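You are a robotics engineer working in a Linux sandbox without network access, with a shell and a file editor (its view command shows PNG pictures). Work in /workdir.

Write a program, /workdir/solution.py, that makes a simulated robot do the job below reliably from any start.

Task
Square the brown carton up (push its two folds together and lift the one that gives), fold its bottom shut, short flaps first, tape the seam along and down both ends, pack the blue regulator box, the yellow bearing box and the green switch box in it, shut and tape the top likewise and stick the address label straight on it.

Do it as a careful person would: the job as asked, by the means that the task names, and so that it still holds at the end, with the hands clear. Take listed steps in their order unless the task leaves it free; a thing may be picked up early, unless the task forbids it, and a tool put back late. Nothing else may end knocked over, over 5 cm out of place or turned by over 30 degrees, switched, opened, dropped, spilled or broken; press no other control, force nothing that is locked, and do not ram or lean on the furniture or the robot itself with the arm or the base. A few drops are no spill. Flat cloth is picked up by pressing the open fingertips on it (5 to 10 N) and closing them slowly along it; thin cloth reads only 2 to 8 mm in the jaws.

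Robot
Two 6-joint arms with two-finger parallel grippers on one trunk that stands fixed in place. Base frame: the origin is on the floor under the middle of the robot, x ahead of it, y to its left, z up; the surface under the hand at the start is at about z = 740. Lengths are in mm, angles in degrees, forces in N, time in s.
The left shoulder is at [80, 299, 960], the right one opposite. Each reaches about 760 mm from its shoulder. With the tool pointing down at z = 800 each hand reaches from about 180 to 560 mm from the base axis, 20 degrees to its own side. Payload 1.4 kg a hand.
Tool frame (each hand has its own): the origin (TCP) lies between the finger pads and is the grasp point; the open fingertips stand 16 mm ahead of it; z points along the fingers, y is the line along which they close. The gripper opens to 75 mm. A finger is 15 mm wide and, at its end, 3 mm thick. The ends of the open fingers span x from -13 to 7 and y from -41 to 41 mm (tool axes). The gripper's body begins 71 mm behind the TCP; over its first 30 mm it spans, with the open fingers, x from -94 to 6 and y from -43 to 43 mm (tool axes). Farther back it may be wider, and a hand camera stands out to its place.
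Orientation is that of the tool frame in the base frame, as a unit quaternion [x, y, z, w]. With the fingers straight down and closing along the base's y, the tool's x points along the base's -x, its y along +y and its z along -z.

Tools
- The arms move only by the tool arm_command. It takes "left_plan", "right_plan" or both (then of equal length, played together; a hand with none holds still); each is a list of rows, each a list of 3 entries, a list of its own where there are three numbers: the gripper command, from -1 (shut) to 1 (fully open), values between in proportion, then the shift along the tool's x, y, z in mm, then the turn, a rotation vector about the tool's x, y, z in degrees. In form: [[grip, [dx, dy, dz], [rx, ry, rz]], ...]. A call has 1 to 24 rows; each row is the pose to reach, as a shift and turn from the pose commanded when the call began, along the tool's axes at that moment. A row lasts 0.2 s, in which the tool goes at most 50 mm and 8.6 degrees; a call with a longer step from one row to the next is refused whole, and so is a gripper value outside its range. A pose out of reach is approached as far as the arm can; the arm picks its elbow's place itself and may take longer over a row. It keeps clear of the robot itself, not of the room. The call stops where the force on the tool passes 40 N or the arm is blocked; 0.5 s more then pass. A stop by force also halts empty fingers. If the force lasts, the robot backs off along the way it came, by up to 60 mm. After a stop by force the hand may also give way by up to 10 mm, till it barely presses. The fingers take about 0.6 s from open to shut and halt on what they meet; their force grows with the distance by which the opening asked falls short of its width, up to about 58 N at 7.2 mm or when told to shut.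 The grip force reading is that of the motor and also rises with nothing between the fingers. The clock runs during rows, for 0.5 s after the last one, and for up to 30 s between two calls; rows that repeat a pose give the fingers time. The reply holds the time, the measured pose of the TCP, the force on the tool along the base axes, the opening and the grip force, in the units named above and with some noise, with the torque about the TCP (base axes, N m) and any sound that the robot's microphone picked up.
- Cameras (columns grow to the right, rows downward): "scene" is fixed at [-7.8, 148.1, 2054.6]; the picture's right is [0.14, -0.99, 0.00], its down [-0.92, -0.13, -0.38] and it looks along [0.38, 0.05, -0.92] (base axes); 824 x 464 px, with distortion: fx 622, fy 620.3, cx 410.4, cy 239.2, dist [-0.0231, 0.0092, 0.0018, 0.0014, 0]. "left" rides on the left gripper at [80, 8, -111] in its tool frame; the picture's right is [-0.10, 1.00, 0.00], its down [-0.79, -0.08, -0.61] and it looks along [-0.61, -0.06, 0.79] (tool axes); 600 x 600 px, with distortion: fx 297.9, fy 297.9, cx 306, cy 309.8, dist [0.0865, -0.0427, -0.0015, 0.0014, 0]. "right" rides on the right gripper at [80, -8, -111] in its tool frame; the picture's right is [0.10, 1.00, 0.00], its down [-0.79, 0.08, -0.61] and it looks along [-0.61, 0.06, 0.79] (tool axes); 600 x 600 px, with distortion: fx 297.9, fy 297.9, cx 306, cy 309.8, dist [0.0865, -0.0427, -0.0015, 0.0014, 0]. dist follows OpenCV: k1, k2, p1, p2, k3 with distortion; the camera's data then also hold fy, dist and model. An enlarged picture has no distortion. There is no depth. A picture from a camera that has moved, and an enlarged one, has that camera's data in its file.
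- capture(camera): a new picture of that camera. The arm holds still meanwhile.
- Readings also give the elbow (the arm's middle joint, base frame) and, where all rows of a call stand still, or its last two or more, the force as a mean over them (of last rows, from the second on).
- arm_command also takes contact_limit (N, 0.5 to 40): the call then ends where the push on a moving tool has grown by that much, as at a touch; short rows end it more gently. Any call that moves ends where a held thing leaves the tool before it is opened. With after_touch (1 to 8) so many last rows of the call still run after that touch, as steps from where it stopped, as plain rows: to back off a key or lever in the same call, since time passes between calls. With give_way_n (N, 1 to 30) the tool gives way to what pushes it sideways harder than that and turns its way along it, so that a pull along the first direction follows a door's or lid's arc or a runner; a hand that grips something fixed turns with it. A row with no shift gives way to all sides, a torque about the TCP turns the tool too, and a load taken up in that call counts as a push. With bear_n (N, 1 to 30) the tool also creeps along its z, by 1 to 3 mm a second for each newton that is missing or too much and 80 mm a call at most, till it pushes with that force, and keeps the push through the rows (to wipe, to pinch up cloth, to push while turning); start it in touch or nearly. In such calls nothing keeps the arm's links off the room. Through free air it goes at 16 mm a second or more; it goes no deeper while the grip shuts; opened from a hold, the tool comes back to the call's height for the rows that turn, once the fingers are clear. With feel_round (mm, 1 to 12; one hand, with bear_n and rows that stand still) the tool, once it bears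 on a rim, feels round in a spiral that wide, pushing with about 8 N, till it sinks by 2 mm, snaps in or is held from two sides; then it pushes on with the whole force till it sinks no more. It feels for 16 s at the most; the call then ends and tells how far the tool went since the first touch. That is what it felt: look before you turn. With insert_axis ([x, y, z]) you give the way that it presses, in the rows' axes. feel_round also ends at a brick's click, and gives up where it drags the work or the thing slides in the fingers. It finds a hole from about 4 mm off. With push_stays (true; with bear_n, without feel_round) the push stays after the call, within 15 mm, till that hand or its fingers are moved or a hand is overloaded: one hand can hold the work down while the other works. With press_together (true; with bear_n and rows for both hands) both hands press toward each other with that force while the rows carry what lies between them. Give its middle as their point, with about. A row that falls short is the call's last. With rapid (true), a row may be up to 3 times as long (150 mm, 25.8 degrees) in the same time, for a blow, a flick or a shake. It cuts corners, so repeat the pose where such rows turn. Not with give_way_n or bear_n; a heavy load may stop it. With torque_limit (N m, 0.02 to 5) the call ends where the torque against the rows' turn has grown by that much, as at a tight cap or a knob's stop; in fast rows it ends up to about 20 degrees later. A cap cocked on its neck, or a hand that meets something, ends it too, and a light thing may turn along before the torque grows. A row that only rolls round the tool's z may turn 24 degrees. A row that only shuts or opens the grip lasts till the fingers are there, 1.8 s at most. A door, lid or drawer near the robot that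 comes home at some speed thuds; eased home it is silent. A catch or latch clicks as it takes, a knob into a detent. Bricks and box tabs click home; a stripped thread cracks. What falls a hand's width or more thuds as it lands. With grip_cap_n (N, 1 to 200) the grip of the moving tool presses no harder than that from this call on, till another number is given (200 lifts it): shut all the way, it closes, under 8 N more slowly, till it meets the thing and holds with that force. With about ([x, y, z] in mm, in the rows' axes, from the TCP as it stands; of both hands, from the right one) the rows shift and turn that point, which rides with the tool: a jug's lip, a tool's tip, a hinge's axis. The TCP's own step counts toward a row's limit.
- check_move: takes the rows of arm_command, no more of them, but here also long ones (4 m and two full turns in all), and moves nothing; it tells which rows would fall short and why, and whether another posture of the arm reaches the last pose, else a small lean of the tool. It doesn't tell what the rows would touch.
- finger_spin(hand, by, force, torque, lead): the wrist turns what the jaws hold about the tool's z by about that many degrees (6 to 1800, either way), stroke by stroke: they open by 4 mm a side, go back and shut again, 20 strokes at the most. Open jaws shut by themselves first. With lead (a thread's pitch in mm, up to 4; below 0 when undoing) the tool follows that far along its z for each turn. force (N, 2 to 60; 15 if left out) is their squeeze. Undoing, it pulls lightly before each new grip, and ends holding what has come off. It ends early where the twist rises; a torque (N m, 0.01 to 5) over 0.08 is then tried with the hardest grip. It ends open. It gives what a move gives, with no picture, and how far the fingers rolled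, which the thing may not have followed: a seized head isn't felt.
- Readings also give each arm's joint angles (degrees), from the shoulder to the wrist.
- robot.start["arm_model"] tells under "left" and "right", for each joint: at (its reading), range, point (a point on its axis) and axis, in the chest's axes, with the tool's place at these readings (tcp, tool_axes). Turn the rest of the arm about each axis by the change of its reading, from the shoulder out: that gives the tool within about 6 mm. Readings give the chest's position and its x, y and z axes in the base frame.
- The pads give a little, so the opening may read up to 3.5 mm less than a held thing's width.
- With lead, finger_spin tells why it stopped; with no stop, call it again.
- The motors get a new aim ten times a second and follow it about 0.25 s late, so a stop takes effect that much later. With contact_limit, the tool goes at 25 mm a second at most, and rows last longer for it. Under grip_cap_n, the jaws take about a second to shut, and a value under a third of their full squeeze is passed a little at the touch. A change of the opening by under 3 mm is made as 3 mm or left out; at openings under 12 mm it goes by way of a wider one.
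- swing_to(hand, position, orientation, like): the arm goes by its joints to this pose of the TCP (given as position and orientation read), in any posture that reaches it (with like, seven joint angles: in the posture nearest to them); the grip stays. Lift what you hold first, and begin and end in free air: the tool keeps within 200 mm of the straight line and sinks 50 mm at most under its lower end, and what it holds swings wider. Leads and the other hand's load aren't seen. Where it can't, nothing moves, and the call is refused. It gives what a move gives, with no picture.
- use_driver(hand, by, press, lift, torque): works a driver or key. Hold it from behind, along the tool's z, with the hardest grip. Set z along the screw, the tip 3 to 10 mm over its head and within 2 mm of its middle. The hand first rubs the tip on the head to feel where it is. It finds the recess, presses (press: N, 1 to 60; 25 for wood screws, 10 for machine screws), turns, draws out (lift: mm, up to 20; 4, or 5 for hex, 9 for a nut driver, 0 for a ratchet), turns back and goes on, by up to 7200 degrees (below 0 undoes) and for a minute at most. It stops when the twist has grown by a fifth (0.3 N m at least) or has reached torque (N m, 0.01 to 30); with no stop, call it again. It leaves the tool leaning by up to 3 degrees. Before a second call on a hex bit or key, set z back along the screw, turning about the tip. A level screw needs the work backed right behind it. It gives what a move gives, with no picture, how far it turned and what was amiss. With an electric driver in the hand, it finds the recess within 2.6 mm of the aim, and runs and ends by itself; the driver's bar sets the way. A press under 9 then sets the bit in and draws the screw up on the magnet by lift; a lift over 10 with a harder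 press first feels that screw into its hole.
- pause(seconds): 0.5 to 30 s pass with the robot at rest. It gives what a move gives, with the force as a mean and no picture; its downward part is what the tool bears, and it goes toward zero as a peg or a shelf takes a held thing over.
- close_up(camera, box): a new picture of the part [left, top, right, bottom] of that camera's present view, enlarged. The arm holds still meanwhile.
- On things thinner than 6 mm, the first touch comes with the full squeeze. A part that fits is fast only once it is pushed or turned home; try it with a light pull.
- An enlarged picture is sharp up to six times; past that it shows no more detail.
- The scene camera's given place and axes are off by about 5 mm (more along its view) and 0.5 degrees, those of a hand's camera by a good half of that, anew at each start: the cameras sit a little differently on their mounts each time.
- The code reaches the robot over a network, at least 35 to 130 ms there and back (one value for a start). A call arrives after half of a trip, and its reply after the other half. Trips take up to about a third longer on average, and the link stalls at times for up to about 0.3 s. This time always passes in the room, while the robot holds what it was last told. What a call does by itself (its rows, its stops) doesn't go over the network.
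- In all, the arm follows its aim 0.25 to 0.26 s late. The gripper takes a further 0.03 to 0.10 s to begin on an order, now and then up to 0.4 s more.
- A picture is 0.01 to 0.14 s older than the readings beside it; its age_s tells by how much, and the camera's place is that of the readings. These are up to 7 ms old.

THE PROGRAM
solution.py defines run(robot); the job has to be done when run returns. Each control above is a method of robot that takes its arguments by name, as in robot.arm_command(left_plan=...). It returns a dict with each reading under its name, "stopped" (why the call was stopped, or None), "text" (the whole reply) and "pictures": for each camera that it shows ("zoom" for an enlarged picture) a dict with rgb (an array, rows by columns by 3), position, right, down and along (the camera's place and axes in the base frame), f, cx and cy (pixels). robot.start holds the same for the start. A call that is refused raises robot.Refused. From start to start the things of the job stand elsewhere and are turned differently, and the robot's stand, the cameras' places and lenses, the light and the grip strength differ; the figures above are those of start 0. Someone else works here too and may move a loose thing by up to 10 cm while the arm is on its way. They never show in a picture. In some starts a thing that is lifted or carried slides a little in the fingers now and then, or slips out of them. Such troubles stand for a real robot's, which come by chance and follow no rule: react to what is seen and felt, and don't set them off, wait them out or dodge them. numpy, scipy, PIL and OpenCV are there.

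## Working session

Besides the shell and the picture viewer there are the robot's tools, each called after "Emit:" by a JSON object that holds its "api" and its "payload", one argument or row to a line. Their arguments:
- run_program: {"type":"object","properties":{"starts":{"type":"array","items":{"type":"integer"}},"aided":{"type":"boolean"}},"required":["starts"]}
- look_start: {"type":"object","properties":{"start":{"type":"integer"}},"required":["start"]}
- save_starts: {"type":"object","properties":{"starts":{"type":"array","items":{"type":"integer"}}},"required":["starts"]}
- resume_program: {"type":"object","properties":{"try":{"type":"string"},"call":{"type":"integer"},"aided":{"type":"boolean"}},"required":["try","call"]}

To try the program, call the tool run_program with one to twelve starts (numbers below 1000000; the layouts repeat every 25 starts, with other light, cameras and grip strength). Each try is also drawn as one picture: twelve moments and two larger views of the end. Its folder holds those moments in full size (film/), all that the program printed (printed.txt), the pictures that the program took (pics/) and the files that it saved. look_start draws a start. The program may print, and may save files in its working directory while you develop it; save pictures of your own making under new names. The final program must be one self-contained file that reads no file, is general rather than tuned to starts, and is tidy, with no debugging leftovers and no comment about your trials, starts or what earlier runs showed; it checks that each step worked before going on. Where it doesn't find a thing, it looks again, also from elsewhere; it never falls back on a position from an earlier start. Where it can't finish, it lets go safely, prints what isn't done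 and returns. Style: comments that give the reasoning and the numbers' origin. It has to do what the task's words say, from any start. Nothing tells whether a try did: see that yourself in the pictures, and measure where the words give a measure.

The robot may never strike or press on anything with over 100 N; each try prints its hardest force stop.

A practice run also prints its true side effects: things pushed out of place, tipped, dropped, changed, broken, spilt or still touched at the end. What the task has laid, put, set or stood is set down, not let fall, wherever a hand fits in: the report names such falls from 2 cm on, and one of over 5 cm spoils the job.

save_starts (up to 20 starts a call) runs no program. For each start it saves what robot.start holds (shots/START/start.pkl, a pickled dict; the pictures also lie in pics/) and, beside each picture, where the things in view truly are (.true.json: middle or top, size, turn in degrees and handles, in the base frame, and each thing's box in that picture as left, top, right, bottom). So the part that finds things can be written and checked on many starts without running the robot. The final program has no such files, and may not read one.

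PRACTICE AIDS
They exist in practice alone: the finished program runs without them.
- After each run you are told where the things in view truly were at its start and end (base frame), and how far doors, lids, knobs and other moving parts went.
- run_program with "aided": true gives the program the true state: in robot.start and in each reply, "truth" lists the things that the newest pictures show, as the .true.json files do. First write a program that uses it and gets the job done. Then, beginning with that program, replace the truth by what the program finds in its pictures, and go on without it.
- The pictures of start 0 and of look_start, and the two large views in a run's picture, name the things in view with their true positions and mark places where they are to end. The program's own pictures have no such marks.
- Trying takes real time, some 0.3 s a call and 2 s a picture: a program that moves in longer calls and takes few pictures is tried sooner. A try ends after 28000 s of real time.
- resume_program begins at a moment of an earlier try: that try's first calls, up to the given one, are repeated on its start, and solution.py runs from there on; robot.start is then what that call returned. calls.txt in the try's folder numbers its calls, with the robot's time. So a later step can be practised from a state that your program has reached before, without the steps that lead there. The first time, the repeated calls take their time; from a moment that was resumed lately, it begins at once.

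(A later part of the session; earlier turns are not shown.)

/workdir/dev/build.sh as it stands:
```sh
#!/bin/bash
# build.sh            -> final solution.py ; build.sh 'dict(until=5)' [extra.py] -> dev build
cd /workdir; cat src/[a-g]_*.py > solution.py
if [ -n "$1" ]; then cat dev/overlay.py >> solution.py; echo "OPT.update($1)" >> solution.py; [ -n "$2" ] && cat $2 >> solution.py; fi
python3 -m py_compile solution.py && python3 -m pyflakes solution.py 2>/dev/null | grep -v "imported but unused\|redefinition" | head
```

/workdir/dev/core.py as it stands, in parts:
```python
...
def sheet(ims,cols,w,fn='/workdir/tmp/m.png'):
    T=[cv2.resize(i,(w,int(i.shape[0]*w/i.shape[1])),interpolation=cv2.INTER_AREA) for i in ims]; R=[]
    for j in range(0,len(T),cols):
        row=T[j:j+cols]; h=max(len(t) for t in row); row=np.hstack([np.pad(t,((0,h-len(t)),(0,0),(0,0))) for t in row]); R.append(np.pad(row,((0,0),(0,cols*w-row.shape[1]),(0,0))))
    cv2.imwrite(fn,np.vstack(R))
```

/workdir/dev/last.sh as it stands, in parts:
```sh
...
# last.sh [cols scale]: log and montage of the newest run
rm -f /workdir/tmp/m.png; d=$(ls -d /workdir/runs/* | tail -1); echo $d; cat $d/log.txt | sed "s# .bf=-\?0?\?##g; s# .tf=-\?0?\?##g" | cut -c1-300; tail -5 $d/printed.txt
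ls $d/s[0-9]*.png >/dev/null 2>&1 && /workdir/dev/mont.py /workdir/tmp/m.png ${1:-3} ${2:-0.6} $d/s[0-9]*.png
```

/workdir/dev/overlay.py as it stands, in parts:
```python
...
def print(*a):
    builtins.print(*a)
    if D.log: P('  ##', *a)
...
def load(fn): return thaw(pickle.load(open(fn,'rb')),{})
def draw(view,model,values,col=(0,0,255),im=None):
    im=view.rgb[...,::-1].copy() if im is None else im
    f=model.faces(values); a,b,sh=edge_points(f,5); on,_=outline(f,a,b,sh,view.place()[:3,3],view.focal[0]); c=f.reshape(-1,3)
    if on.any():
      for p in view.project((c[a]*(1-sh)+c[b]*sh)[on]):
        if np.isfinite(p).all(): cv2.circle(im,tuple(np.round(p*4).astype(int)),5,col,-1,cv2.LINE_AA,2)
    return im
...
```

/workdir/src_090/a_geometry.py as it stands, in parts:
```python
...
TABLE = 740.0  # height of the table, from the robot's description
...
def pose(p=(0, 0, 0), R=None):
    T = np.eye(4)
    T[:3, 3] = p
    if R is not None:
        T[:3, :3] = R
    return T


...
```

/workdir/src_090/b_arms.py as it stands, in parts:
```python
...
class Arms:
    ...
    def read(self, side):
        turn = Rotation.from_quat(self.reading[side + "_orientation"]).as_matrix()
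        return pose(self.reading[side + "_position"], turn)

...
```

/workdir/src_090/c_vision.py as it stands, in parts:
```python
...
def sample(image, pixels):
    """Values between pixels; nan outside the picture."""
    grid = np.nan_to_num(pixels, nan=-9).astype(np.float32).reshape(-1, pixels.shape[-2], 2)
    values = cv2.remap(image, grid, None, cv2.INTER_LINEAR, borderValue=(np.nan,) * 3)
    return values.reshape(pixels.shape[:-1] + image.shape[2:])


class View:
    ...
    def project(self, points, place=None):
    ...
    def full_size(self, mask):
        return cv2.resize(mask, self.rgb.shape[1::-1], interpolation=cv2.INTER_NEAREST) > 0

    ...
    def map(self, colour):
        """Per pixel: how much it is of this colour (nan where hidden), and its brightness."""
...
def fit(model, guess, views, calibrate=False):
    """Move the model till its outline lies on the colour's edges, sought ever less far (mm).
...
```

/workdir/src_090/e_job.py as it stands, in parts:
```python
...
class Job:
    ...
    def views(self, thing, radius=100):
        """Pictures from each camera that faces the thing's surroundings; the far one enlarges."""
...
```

```bash
cd /workdir; dev/build.sh 'dict(until=2,strict=1)'; python3 - <<'E'
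import cv2,numpy as np,glob
d='runs/090_start114/pics/'
fs=sorted(glob.glob(d+'*.png'))
fs=[f for f in fs if 780<=int(f.split('/')[-1][:3])<=840]
print([f.split('/')[-1] for f in fs])
ims=[]
for f in fs:
    im=cv2.imread(f); im=cv2.resize(im,(int(im.shape[1]*400/im.shape[0]),400)); im=cv2.resize(im,(400,400)) if im.shape[1]!=400 else im
    cv2.putText(im,f.split('/')[-1],(5,20),0,.6,(0,0,255),2); ims.append(im)
while len(ims)%4: ims.append(np.zeros_like(ims[0]))
cv2.imwrite('tmp/m.png',np.vstack([np.hstack(ims[i:i+4]) for i in range(0,len(ims),4)]))
E
grep -n "" runs/090_start114/calls.txt | sed -n 780,830p | cut -c1-220
```

```text
['780_left.png', '781_right.png', '782_zoom.png', '783_left.png', '784_right.png', '787_zoom.png', '788_left.png', '789_right.png', '800_zoom.png', '801_left.png', '802_zoom.png', '803_left.png', '808_left.png', '811_zoom.png', '812_left.png', '826_zoom.png', '827_left.png', '828_right.png', '829_zoom.png', '830_left.png', '831_right.png', '833_zoom.png', '834_left.png', '835_right.png', '837_zoom.png', '838_left.png', '839_right.png']
780:780 1397.7 s capture
781:781 1401.3 s arm_command
782:782 1401.4 s close_up
783:783 1401.8 s capture
784:784 1401.9 s capture
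785:785 1402.3 s close_up
786:786 1407.9 s arm_command
787:787 1411.3 s arm_command
788:788 1411.5 s close_up
789:789 1411.6 s capture
790:790 1412.6 s arm_command
791:791 1414.2 s arm_command
792:792 1415.0 s arm_command
793:793 1416.9 s arm_command
794:794 1418.3 s arm_command
795:795 1422.8 s arm_command
796:796 1424.8 s arm_command
797:797 1426.6 s arm_command
798:798 1427.8 s arm_command
799:799 1432.3 s arm_command
800:800 1432.5 s close_up
801:801 1432.6 s capture
802:802 1437.7 s arm_command
```

View /workdir/tmp/m.png

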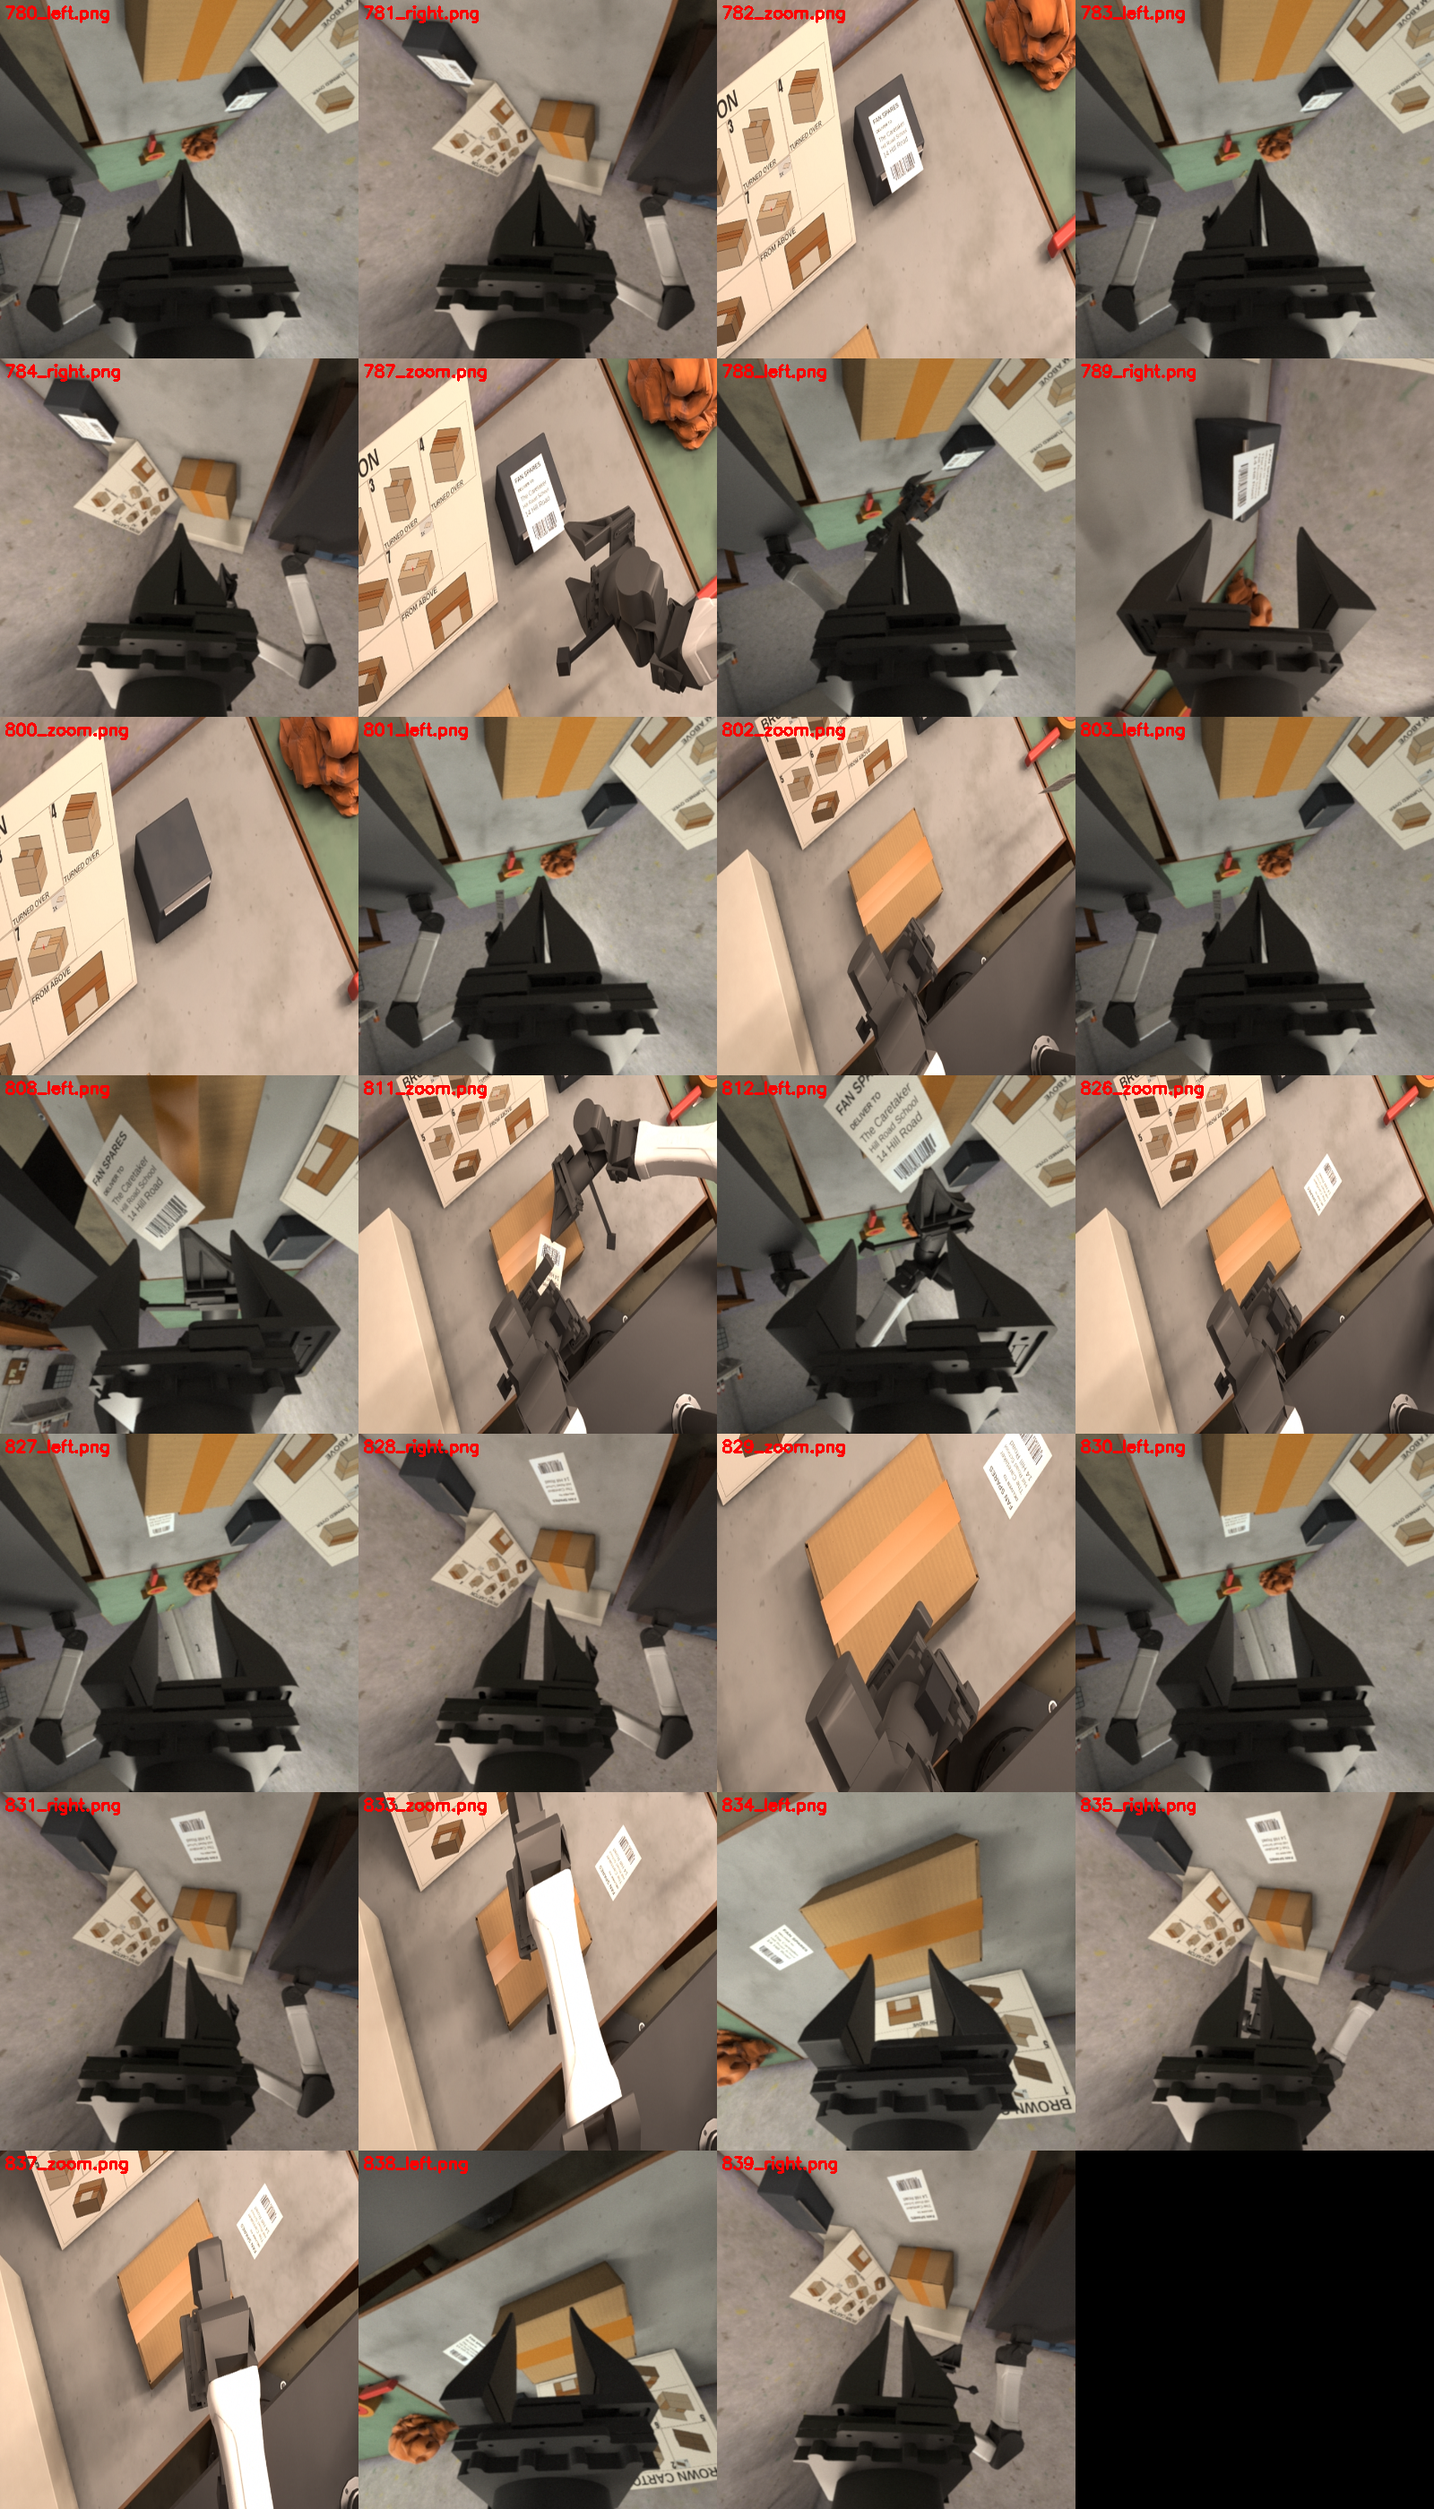

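Emit:
{"api": "run_program", "payload": {
  "starts": [123],
  "aided": true
}}

```text
start 123: the program ran to its end; ended at 53 s after 38 calls; force stops 0; side effects: none; picture: runs/091_start123/film.png
truly, at the start (base frame, mm): brown carton middle [463.0, 139.0, 742.0], turned -85.0 degrees; blue regulator box middle [408.0, 494.0, 760.0], turned 54.0 degrees; brown carton inside top [419.0, 135.0, 828.0], turned -85.0 degrees; yellow bearing box middle [472.0, 391.0, 755.0], turned -160.0 degrees; green switch box middle [538.0, 320.0, 757.0], turned -3.0 degrees; address label middle [752.0, -72.0, 815.0], turned -70.0 degrees; brown carton back bottom flap middle [386.0, -39.0, 752.0], turned to 0.0 degrees (shut 90.0, open 0.0); brown carton front bottom flap middle [370.0, 130.0, 742.0], turned to 0.0 degrees (shut 90.0, open 0.0); brown carton back wall middle [479.0, -30.0, 752.0], turned to 178.0 degrees (shut 90.0, open 0.0); brown carton left bottom flap middle [370.0, 166.0, 749.0], turned to 0.0 degrees (shut 90.0, open 0.0); red tape gun middle [456.0, -226.0, 769.0], turned 8.0 degrees; brown carton left wall middle [460.0, 174.0, 749.0], turned to 2.0 degrees (shut 90.0, open 0.0); brown carton back top flap middle [573.0, -21.0, 752.0], turned to 0.0 degrees (shut 90.0, open 0.0); brown carton front top flap middle [556.0, 148.0, 742.0], turned to 0.0 degrees (shut 90.0, open 0.0); brown carton left top flap middle [549.0, 183.0, 749.0], turned to 0.0 degrees (shut 90.0, open 0.0); boxed table fan middle [505.0, 725.0, 820.0], turned -90.0 degrees
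truly, at the end (base frame, mm): brown carton middle [463.0, 139.0, 742.0], turned -85.0 degrees; blue regulator box middle [408.0, 494.0, 760.0], turned 54.0 degrees; brown carton inside top [419.0, 135.0, 828.0], turned -85.0 degrees; yellow bearing box middle [472.0, 391.0, 755.0], turned -160.0 degrees; green switch box middle [538.0, 320.0, 757.0], turned -3.0 degrees; address label middle [752.0, -72.0, 815.0], turned -70.0 degrees; brown carton left bottom flap middle [370.0, 166.0, 749.0], turned to 0.0 degrees (shut 90.0, open 0.0); brown carton front bottom flap middle [370.0, 130.0, 742.0], turned to 0.0 degrees (shut 90.0, open 0.0); red tape gun middle [456.0, -226.0, 769.0], turned 8.0 degrees; brown carton left wall middle [460.0, 174.0, 749.0], turned to 2.0 degrees (shut 90.0, open 0.0); brown carton right bottom flap middle [393.0, -73.0, 745.0], turned to -0.0 degrees (shut 90.0, open 0.0); brown carton back bottom flap middle [386.0, -39.0, 752.0], turned to 0.0 degrees (shut 90.0, open 0.0); brown carton left top flap middle [549.0, 183.0, 749.0], turned to 0.0 degrees (shut 90.0, open 0.0); brown carton right wall middle [482.0, -65.0, 745.0], turned to 2.0 degrees (shut 90.0, open 0.0); brown carton front top flap middle [556.0, 148.0, 742.0], turned to 0.0 degrees (shut 90.0, open 0.0); brown carton back wall middle [479.0, -30.0, 752.0], turned to 178.0 degrees (shut 90.0, open 0.0)
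truly, parts that move: brown carton back bottom flap turns from 90 (shut) to 0 (open) degrees: 0 at the start, 0 to 0 on the way, 0 at the end; brown carton front bottom flap turns from 90 (shut) to 0 (open) degrees: 0 at the start, 0 to 0 on the way, 0 at the end; brown carton back wall turns from 90 (shut) to 0 (open) degrees: 178 at the start, 178 to 178 on the way, 178 at the end; brown carton left bottom flap turns from 90 (shut) to 0 (open) degrees: 0 at the start, 0 to 0 on the way, 0 at the end; brown carton left wall turns from 90 (shut) to 0 (open) degrees: 2 at the start, 2 to 2 on the way, 2 at the end; brown carton back top flap turns from 90 (shut) to 0 (open) degrees: 0 at the start, 0 to 0 on the way, 0 at the end; brown carton front top flap turns from 90 (shut) to 0 (open) degrees: 0 at the start, 0 to 0 on the way, 0 at the end; brown carton left top flap turns from 90 (shut) to 0 (open) degrees: 0 at the start, 0 to 0 on the way, 0 at the end
calibrate: the pictures of the carton disagree
```

```bash
cd /workdir; cat runs/091_start123/log.txt | cut -c1-330; python3 - <<'E'
import cv2,numpy as np,glob,re
ims=[]
for d in sorted(glob.glob('runs/090_start*')):
    fs=sorted(glob.glob(d+'/pics/*.png'),key=lambda f:int(f.split('/')[-1].split('_')[0]))
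    # label_offset view: a lone left picture late in the run
    c=[]
    for i,f in enumerate(fs[1:-1],1):
        n=int(f.split('/')[-1].split('_')[0]); p=int(fs[i-1].split('/')[-1].split('_')[0]); q=int(fs[i+1].split('/')[-1].split('_')[0])
        if f.endswith('left.png') and n-p>2 and q-n>1: c.append(f)
    if not c: continue
    f=c[-1]; im=cv2.imread(f)[30:380,100:450]; im=cv2.resize(im,(420,420)); cv2.putText(im,d[-3:]+' '+f.split('/')[-1],(5,20),0,.6,(0,0,255),2); ims.append(im)
while len(ims)%4: ims.append(np.zeros_like(ims[0]))
cv2.imwrite('tmp/m.png',np.vstack([np.hstack(ims[i:i+4]) for i in range(0,len(ims),4)]))
E
cat dev/core.py
```

```text
STEP 1 t=1 [0] find_carton  #0
    3 find_carton:1258 l tip[ 287  253 1028] e[ 0  2 -0] r[0 1 1] F[2 1 2] o75.1 | r tip[ 288 -252 1029] e[ 1 -1  1] r[-0  0 -0] F[2 2 1] o75.1
  see 8 FlatCarton#0 slr s=0.72 [460.2 140.2   5.6] (1.1s) TRUE mid[471.   54.5 747. ] front[463.0, 139.0, 742.0] tilt0 yaw-85 in[419.0, 135.0, 828.0] 5 bw=178 lw=2 rw=2
STEP 9 t=13 [1] calibrate  #0
  see 12 FlatCarton#0 slr s=0.73 [459.9 139.8   5.6] (1.0s) TRUE mid[471.   54.5 747. ] front[463.0, 139.0, 742.0] tilt0 yaw-85 in[419.0, 135.0, 828.0] 5 bw=178 lw=2 rw=2
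    13 calibrate:1272 l tip[433 110 862] e[-3  1  1] r[-0  0 -0] F[-5  3  0] o75.1 | r tip[ 429 -180  895] e[-1 -1  2] r[ 0 -0  0] F[-4 -1 -0] o75.1
    16 calibrate:1272 l tip[380 231 906] e[1 1 0] r[ 1 -1 -1] F[-0 -0  2] o75.1 | r tip[ 393 -145  937] e[-1 -1 -0] r[ 1  0 -0] F[-4 -5 -2] o75.1
    19 calibrate:1272 l tip[492 157 890] e[-2  0  2] r[-0 -0 -0] F[-1  0 -1] o75.1 | r tip[ 460 -233  898] e[-0  0 -3] r[-0  1 -0] F[ 4 -0 -0] o75.1
    23 calibrate:1272 l tip[461 234 898] e[ 1 -0 -3] r[0 1 0] F[ 2 -1 -1] o75.1 | r tip[ 494 -158  891] e[ 0 -1  3] r[ 0 -1  0] F[-4 -1 -1] o75.1
    26 calibrate:1272 l tip[394 144 937] e[-0  0  0] r[-0  0  0] F[-2  2 -1] o75.1 | r tip[ 379 -230  903] e[-0  1 -3] r[-0  1  0] F[ 5 -3 -2] o75.1
    29 calibrate:1272 l tip[431 180 890] e[ 0  0 -2] r[ 1  0 -0] F[ 5  1 -1] o75.1 | r tip[ 431 -112  853] e[-5 -2 -7] r[-1  2 -1] F[-0 -1 -2] o75.1
    32 look:1191 l tip[ 288  252 1029] e[ 2  1 -0] r[ 0 -0  0] F[ 1 -0 -1] o75.1 | r tip[ 289 -252 1029] e[ 2 -1  1] r[-1 -0 -0] F[1 2 4] o75.1
  see 35 FlatCarton#0 slr s=0.74 [460.1 141.2   5.7] (1.1s) TRUE mid[471.   54.5 747. ] front[463.0, 139.0, 742.0] tilt0 yaw-85 in[419.0, 135.0, 828.0] 5 bw=178 lw=2 rw=2
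  calibrated s=0.55 [462.5 141.4   5.7] [0. 0. 0. 0. 0. 0.] [0. 0. 0. 0. 0. 0. 0. 0. 0. 0. 0. 0.] [0. 0. 0. 0. 0. 0. 0. 0. 0. 0. 0. 0.] [ 6. 10. 30.]
  ## calibrate: the pictures of the carton disagree
STOPPED
import glob
for f in sorted(glob.glob('/workdir/src/[a-g]_*.py')): exec(compile(open(f).read(),f,'exec'),globals())
exec(open('/workdir/dev/overlay.py').read().split('def carton_truth')[0],globals())
del print
class Fake:
    class Refused(Exception): pass
    def __init__(s,r): s.start=r
def shade(view,colour,im):
    m=view.map(colour)[...,0]; im[np.isnan(m)]=im[np.isnan(m)]*.6+np.array([70,0,0]); return im
def sheet(ims,cols,w,fn='/workdir/tmp/m.png'):
    T=[cv2.resize(i,(w,int(i.shape[0]*w/i.shape[1])),interpolation=cv2.INTER_AREA) for i in ims]; R=[]
    for j in range(0,len(T),cols):
        row=T[j:j+cols]; h=max(len(t) for t in row); row=np.hstack([np.pad(t,((0,h-len(t)),(0,0),(0,0))) for t in row]); R.append(np.pad(row,((0,0),(0,cols*w-row.shape[1]),(0,0))))
    cv2.imwrite(fn,np.vstack(R))
```

View /workdir/tmp/m.png

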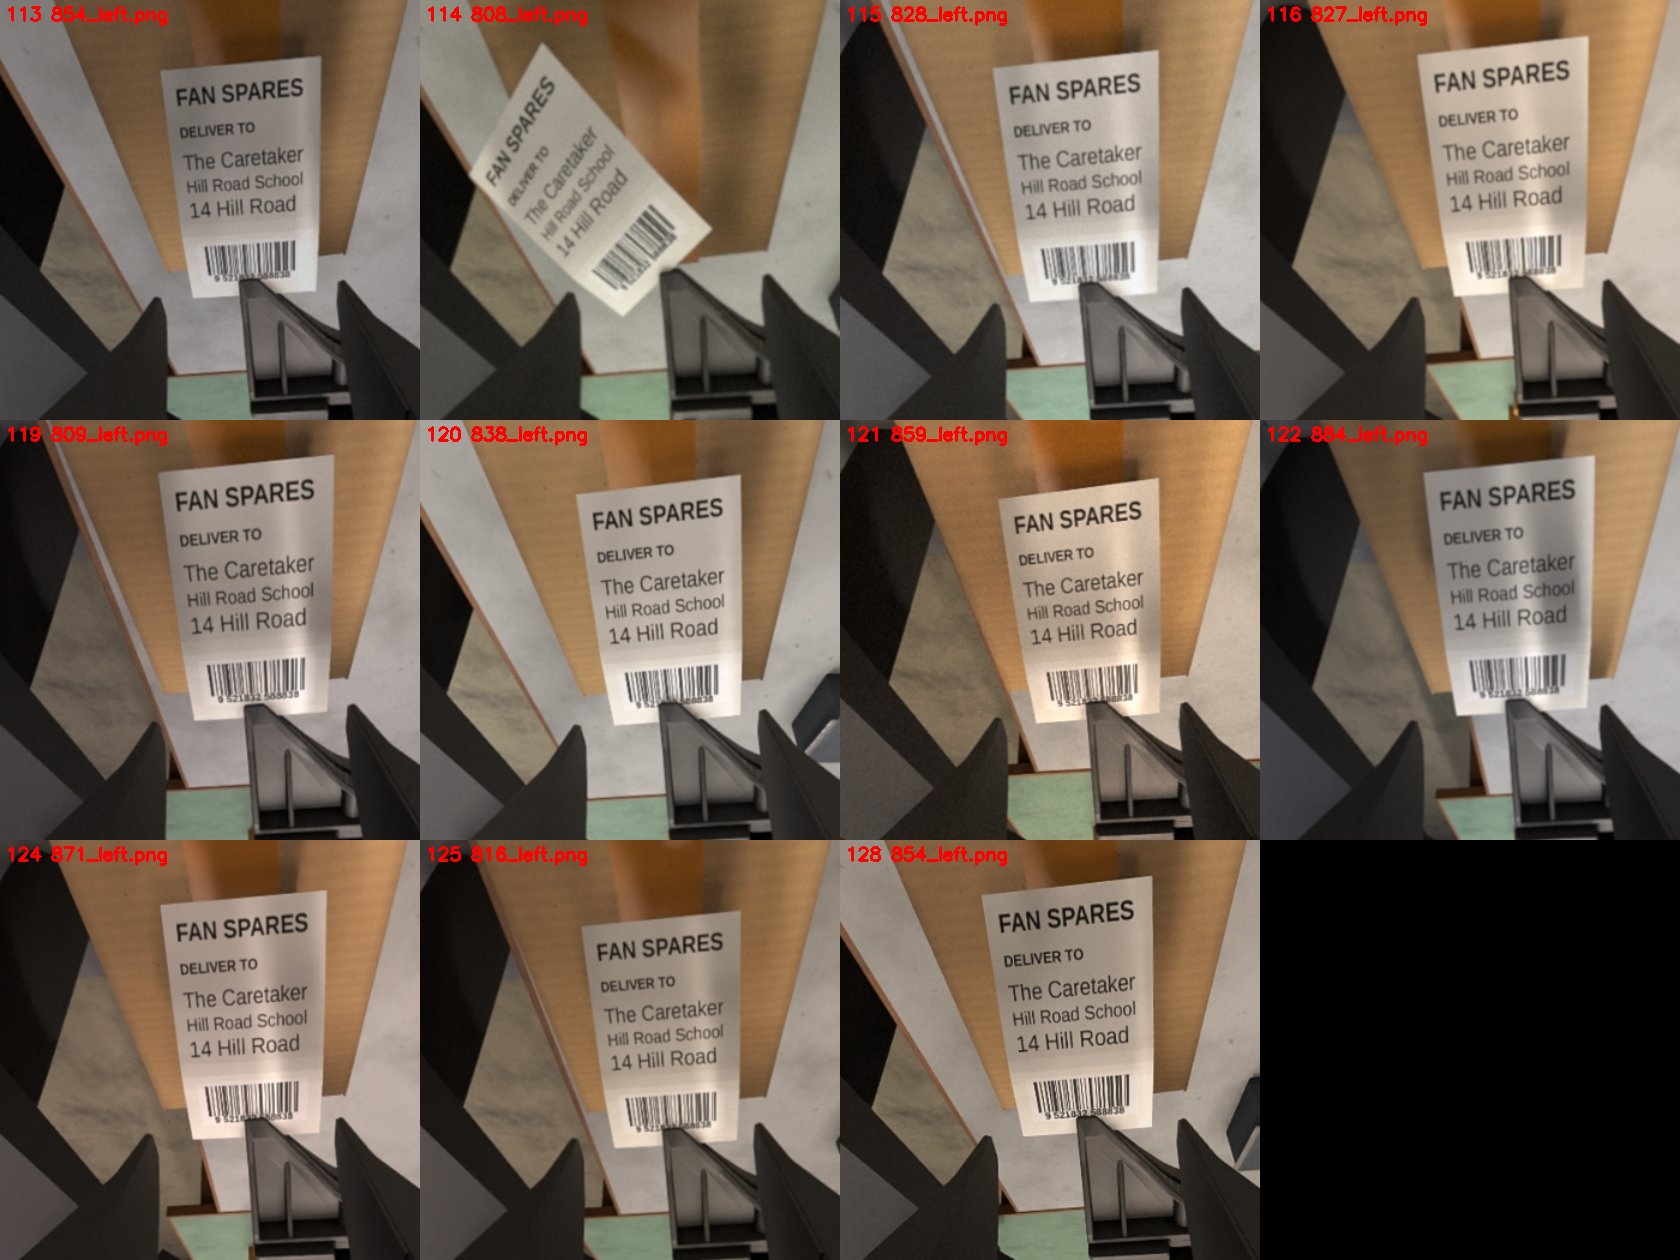

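```bash
cd /workdir; cat > tmp/c1.py <<'E'
exec(open('/workdir/dev/core.py').read())
d=load(sorted(glob.glob('/workdir/runs/091_start123/cal*.pkl'))[0]); m,views=d['model'],d['views']
print(views[0].calibration.grey)
e=m.enough; m.enough=0.3
s,v=fit(m,m.values,views,calibrate=True); print(s,v)
ims=[]
for w in views[:9]:
    ims.append(draw(w,m,v)); mp=w.map('board')[...,0]; im=np.dstack([np.nan_to_num(mp)*255]*3).astype(np.uint8); im[np.isnan(mp)]=(120,0,0); ims.append(im)
    print(w.camera, round(fit(m,v,[w])[0],2))
sheet([cv2.resize(i,(600,600)) for i in ims],6,300)
E
python3 tmp/c1.py
```

```text
{'scene': array([153.3, 149.8, 140.1], dtype=float32), 'left': array([188.9, 163.4, 127.1], dtype=float32), 'right': array([181.8, 176.3, 161.8], dtype=float32)}
0.5512995896032832 [462.5 141.4   5.7]
scene 0.94
left 0.12
right 0.9
left 0.04
right 0.82
left 0.13
right 0.86
left 0.0
right 0.83
```

View /workdir/tmp/m.png

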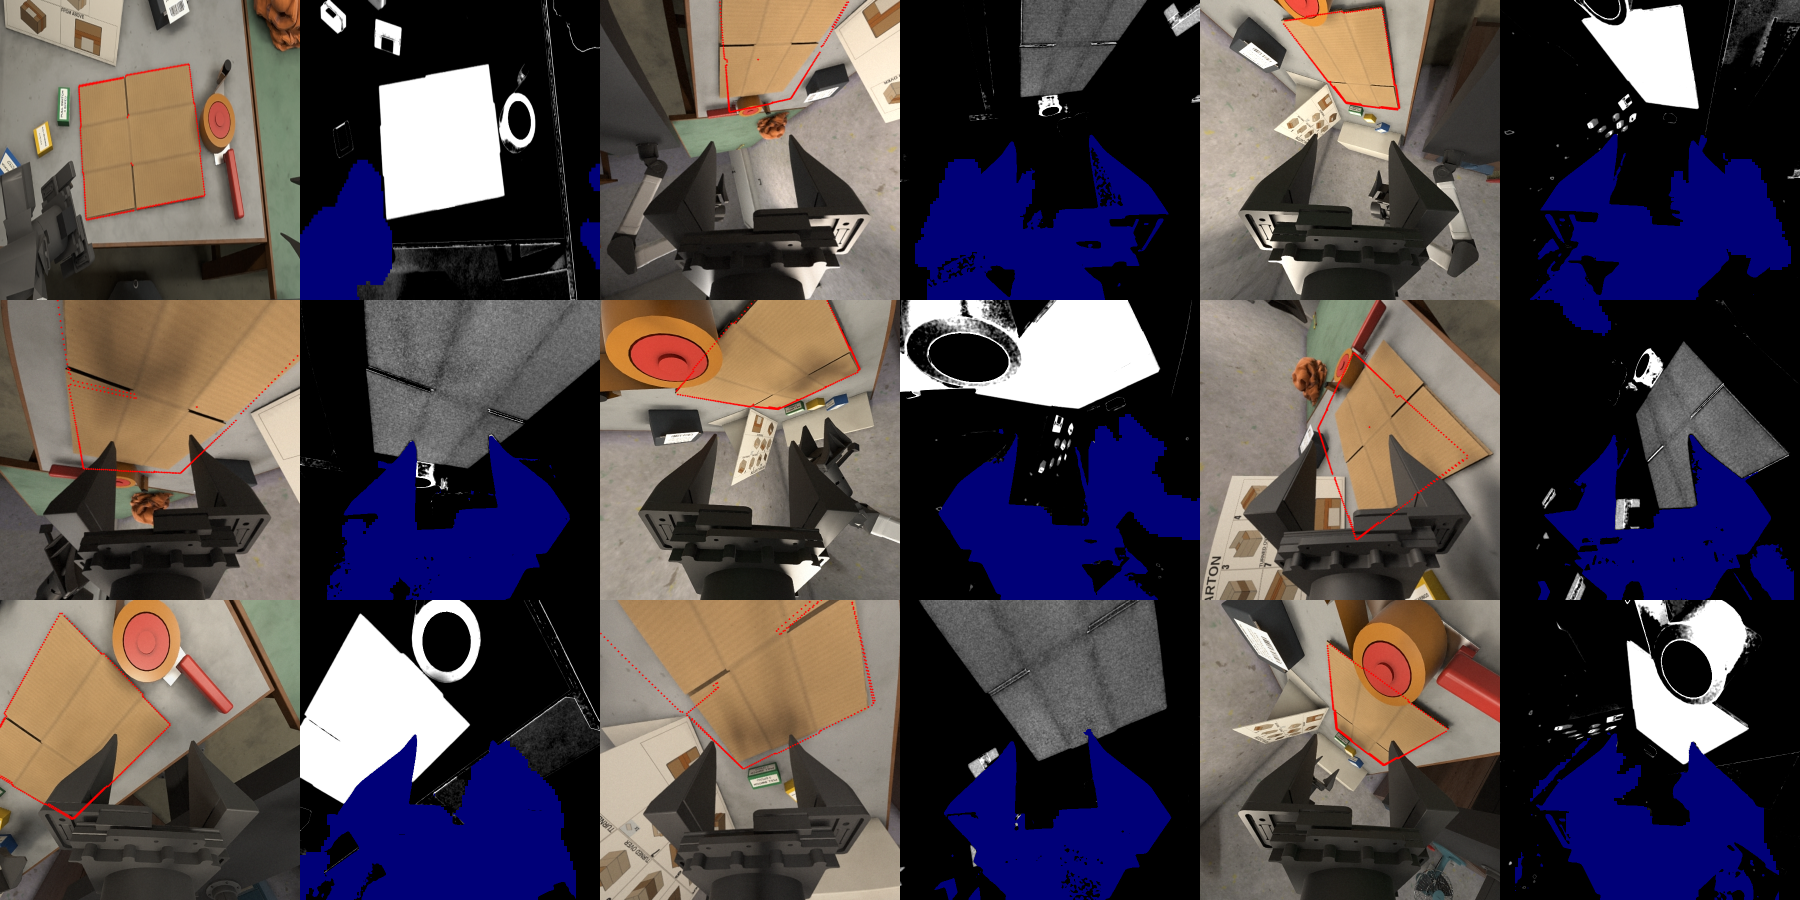

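```bash
cd /workdir; cat > tmp/c2.py <<'E'
exec(open('/workdir/dev/core.py').read())
import sys
from multiprocessing import Pool
def samples(self):
    x, y = np.mgrid[330:680:10, -300:500:10]
    image = self.rgb.astype(np.float32)
    image[self.full_size(self.hidden | self.behind_fingers)] = np.nan
    seen = sample(image, self.project(np.dstack([x, y, np.full(x.shape, TABLE)])))
    seen = seen[np.isfinite(seen).all(-1)] + 4
    return seen[seen.mean(1) > 0.6 * np.percentile(seen.mean(1), 75)]
def est(seen,p):
    w=np.log(seen[:,0]/seen[:,2]); c=np.median(seen[abs(w-np.percentile(w,p))<.12],0); return np.log(c[0]/c[2]),c.mean()
def one(f):
    try: d=load(f)
    except Exception as e: return f+' '+str(e)
    out=f.split('/')[-2]
    for cam in ('scene','left','right'):
        V=[w for w in d['views'] if w.camera==cam]
        if not V: continue
        s=samples(V[0]); a=np.vstack([samples(w) for w in V]); w=np.log(s[:,0]/s[:,2]); ref=est(a,10)
        g=V[0].calibration.grey[cam]
        out+=f" | {cam[0]} n{len(s):4d} share{(abs(w-ref[0])<.1).mean():.2f} used{np.log(g[0]/g[2])-ref[0]:+.2f} "+' '.join(f"{est(s,p)[0]-ref[0]:+.2f}" for p in (20,10,5,2))
    return out
fs=[sorted(glob.glob(d+'/cal*.pkl'))[0] for d in sorted(glob.glob('/workdir/runs/0[789]*_start*')) if glob.glob(d+'/cal*.pkl') and d.split('/')[-1][:3]>='077']
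fs=[f for f in fs if int(f[-8:-4])<60]
with Pool(4) as p: print('\n'.join(p.map(one,fs)))
E
nproc; time python3 tmp/c2.py
```

```text
2
086_start11 | s n2656 share0.52 used+0.00 +0.00 +0.00 -0.00 +0.00 | l n1390 share0.45 used-0.00 -0.00 -0.00 -0.00 -0.00 | r n2154 share0.51 used+0.00 -0.00 -0.00 -0.00 -0.01
086_start12 | s n1699 share0.45 used+0.00 +0.00 +0.00 +0.00 -0.00 | l n1333 share0.64 used-0.00 -0.00 -0.00 -0.00 -0.00 | r n2134 share0.46 used-0.00 -0.00 -0.00 -0.00 -0.00
086_start14 | s n1903 share0.56 used+0.00 +0.00 +0.00 -0.00 -0.00 | l n1377 share0.31 used+0.00 +0.00 +0.00 +0.00 +0.00 | r n2193 share0.36 used+0.00 -0.00 -0.00 -0.00 -0.00
086_start21 | s n2610 share0.51 used+0.00 +0.00 +0.00 -0.00 -0.00 | l n1227 share0.52 used+0.01 -0.00 -0.00 -0.00 -0.00 | r n2011 share0.40 used-0.00 -0.00 -0.00 -0.00 -0.00
086_start3 | s n2240 share0.52 used+0.00 +0.00 +0.00 -0.00 -0.00 | l n1384 share0.45 used-0.00 -0.00 -0.01 -0.01 -0.01 | r n2046 share0.58 used-0.00 -0.00 -0.00 -0.01 -0.11
086_start4 | s n2526 share0.59 used+0.00 +0.00 +0.00 +0.00 +0.00 | l n1358 share0.48 used-0.00 -0.00 -0.00 -0.00 -0.00 | r n2152 share0.40 used+0.00 +0.00 +0.00 +0.00 -0.00
087_start11 | s n2656 share0.51 used+0.00 +0.00 +0.00 -0.00 -0.00 | l n1386 share0.45 used-0.00 -0.00 -0.00 -0.00 -0.00 | r n2160 share0.51 used-0.00 -0.00 -0.00 -0.00 -0.01
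087_start12 | s n1700 share0.45 used+0.01 +0.00 +0.00 +0.00 -0.00 | l n1333 share0.64 used-0.00 -0.00 -0.00 -0.00 -0.00 | r n2143 share0.46 used-0.00 -0.00 -0.00 -0.00 -0.00
087_start14 | s n1903 share0.55 used-0.00 -0.00 +0.00 -0.00 -0.00 | l n1378 share0.31 used+0.00 +0.00 +0.00 +0.00 +0.00 | r n2193 share0.36 used+0.00 +0.00 +0.00 +0.00 +0.00
087_start3 | s n2242 share0.53 used+0.00 +0.00 +0.00 +0.00 -0.00 | l n1388 share0.45 used-0.00 -0.00 -0.00 -0.00 -0.00 | r n2051 share0.58 used-0.01 -0.01 -0.01 -0.01 -0.05
087_start4 | s n2525 share0.59 used+0.00 +0.00 +0.00 +0.00 -0.00 | l n1361 share0.48 used-0.00 -0.00 -0.00 -0.00 -0.00 | r n2159 share0.40 used+0.00 +0.00 +0.00 +0.00 +0.00
088_start11 | s n2654 share0.51 used+0.00 -0.00 +0.00 +0.00 -0.00 | l n1391 share0.46 used-0.00 -0.00 -0.00 -0.00 -0.00 | r n2148 share0.51 used-0.00 -0.00 -0.00 -0.00 -0.01
088_start17 | s n2485 share0.49 used-0.00 -0.00 +0.00 -0.00 -0.00 | l n1373 share0.37 used-0.00 -0.00 -0.00 -0.00 -0.00 | r n2003 share0.42 used-0.00 -0.00 -0.00 -0.00 -0.01
088_start4 | s n2526 share0.59 used+0.00 +0.00 +0.00 +0.00 -0.00 | l n1363 share0.48 used+0.00 -0.00 +0.00 -0.00 -0.00 | r n2158 share0.40 used+0.00 +0.00 +0.00 +0.00 +0.00
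089_start11 | s n2654 share0.51 used+0.00 -0.00 +0.00 +0.00 -0.00 | l n1391 share0.46 used-0.00 -0.00 -0.00 -0.00 -0.00 | r n2147 share0.51 used-0.00 -0.00 -0.00 -0.00 -0.01
089_start17 | s n2483 share0.49 used-0.00 -0.00 +0.00 -0.00 -0.00 | l n1377 share0.37 used-0.00 -0.00 -0.00 -0.00 -0.00 | r n2002 share0.42 used-0.00 -0.01 -0.01 -0.01 -0.01
089_start4 | s n2526 share0.59 used+0.00 +0.00 +0.00 +0.00 +0.00 | l n1358 share0.48 used-0.00 -0.00 -0.00 -0.00 -0.00 | r n2152 share0.40 used+0.00 +0.00 +0.00 +0.00 +0.00
091_start123 | s n2495 share0.48 used-0.00 +0.00 +0.00 -0.00 -0.00 | l n1403 share0.18 used+0.29 +0.33 +0.01 +0.00 +0.00 | r n2153 share0.42 used-0.00 -0.00 -0.00 -0.00 -0.00
real	0m2.982s
user	0m5.194s
sys	0m0.340s
```

```bash
cd /workdir; cat > tmp/c3.py <<'E'
exec(open('/workdir/dev/core.py').read())
import json,re
rows=[]
for d in sorted(glob.glob('/workdir/runs/0[789]*_start*')):
    for cam in ('left','right'):
        fs=sorted(glob.glob(d+f'/pics/00[3-9]_{cam}.png'))
        if not fs: continue
        j=json.load(open(fs[0][:-4]+'.json')); 
        if not rows: print(j.keys())
        w=object.__new__(View); w.rgb=cv2.imread(fs[0])[...,::-1]
        w.focal=np.array([j.get('f',j.get('fx')),j.get('fy',j.get('f'))]); w.centre=np.array([j['cx'],j['cy']]); w.lens=j.get('dist',np.zeros(5))
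        pl=pose(j['position'],np.column_stack([j[k] for k in('right','down','along')]))
        x,y=np.mgrid[330:680:10,-300:500:10]
        seen=sample(w.rgb.astype(np.float32),w.project(np.dstack([x,y,np.full(x.shape,TABLE)]),pl)); seen=seen[np.isfinite(seen).all(-1)]+4
        seen=seen[seen.mean(1)>.6*np.percentile(seen.mean(1),75)]; wm=np.log(seen[:,0]/seen[:,2])
        def e(p): c=np.median(seen[abs(wm-np.percentile(wm,p))<.12],0); return np.log(c[0]/c[2])
        r=e(9); rows.append((d.split('/')[-1],cam,(abs(wm-r)<.1).mean(),(wm<r-.12).mean(),r))
print(len(rows)); print(*sorted(rows,key=lambda r:r[2])[:6],sep='\n'); print(*sorted(rows,key=lambda r:-r[3])[:6],sep='\n'); print(min(r[4] for r in rows),max(r[4] for r in rows))
E
python3 tmp/c3.py; python3 - <<'E'
import cv2,numpy as np,glob
ims=[]
for s,n in ((114,808),(113,854),(115,828),(119,809)):
    d=f'runs/090_start{s}/pics/'
    for k,suffix,crop in ((n-19,'right',(60,330,150,450)),(n-7,'left',(220,420,120,320)),(n-6,'zoom',None)):
        f=glob.glob(d+f'{k}_{suffix}.png')
        if not f: ims.append(np.zeros((400,400,3),np.uint8)); continue
        im=cv2.imread(f[0])
        im=im[crop[0]:crop[1],crop[2]:crop[3]] if crop else im[:im.shape[0]//2,im.shape[1]//2:]
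        im=cv2.resize(im,(400,400)); cv2.putText(im,f'{s} {k}',(5,20),0,.6,(0,0,255),2); ims.append(im)
cv2.imwrite('tmp/m.png',np.vstack([np.hstack(ims[i::3]) for i in range(3)]))
E
```

```text
dict_keys(['position', 'right', 'down', 'along', 'f', 'cx', 'cy', 'fy', 'dist', 'model', 'age_s'])
60
('091_start123', 'left', np.float64(0.17372881355932204), np.float64(0.0), np.float32(0.11198178))
('090_start123', 'left', np.float64(0.17576187101346563), np.float64(0.0), np.float32(0.11690432))
('090_start115', 'left', np.float64(0.26224566691785983), np.float64(0.0), np.float32(0.06484977))
('090_start120', 'right', np.float64(0.2841628959276018), np.float64(0.0), np.float32(-0.027486747))
('090_start114', 'left', np.float64(0.2997827661115134), np.float64(0.0), np.float32(0.08653661))
('086_start14', 'left', np.float64(0.3005068790731354), np.float64(0.0), np.float32(0.15738726))
('087_start3', 'right', np.float64(0.5675012272950417), np.float64(0.027491408934707903), np.float32(0.1515133))
('086_start3', 'right', np.float64(0.5662414131501472), np.float64(0.026005888125613347), np.float32(0.15174225))
('090_start125', 'right', np.float64(0.4242135367016206), np.float64(0.019065776930409915), np.float32(0.038911603))
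('090_start128', 'right', np.float64(0.5632070831283817), np.float64(0.017707820954254796), np.float32(0.08765374))
('090_start122', 'right', np.float64(0.43679775280898875), np.float64(0.015917602996254682), np.float32(-0.026996497))
('087_start11', 'right', np.float64(0.49767225325884545), np.float64(0.01303538175046555), np.float32(0.15575889))
-0.027486747 0.21754952
```

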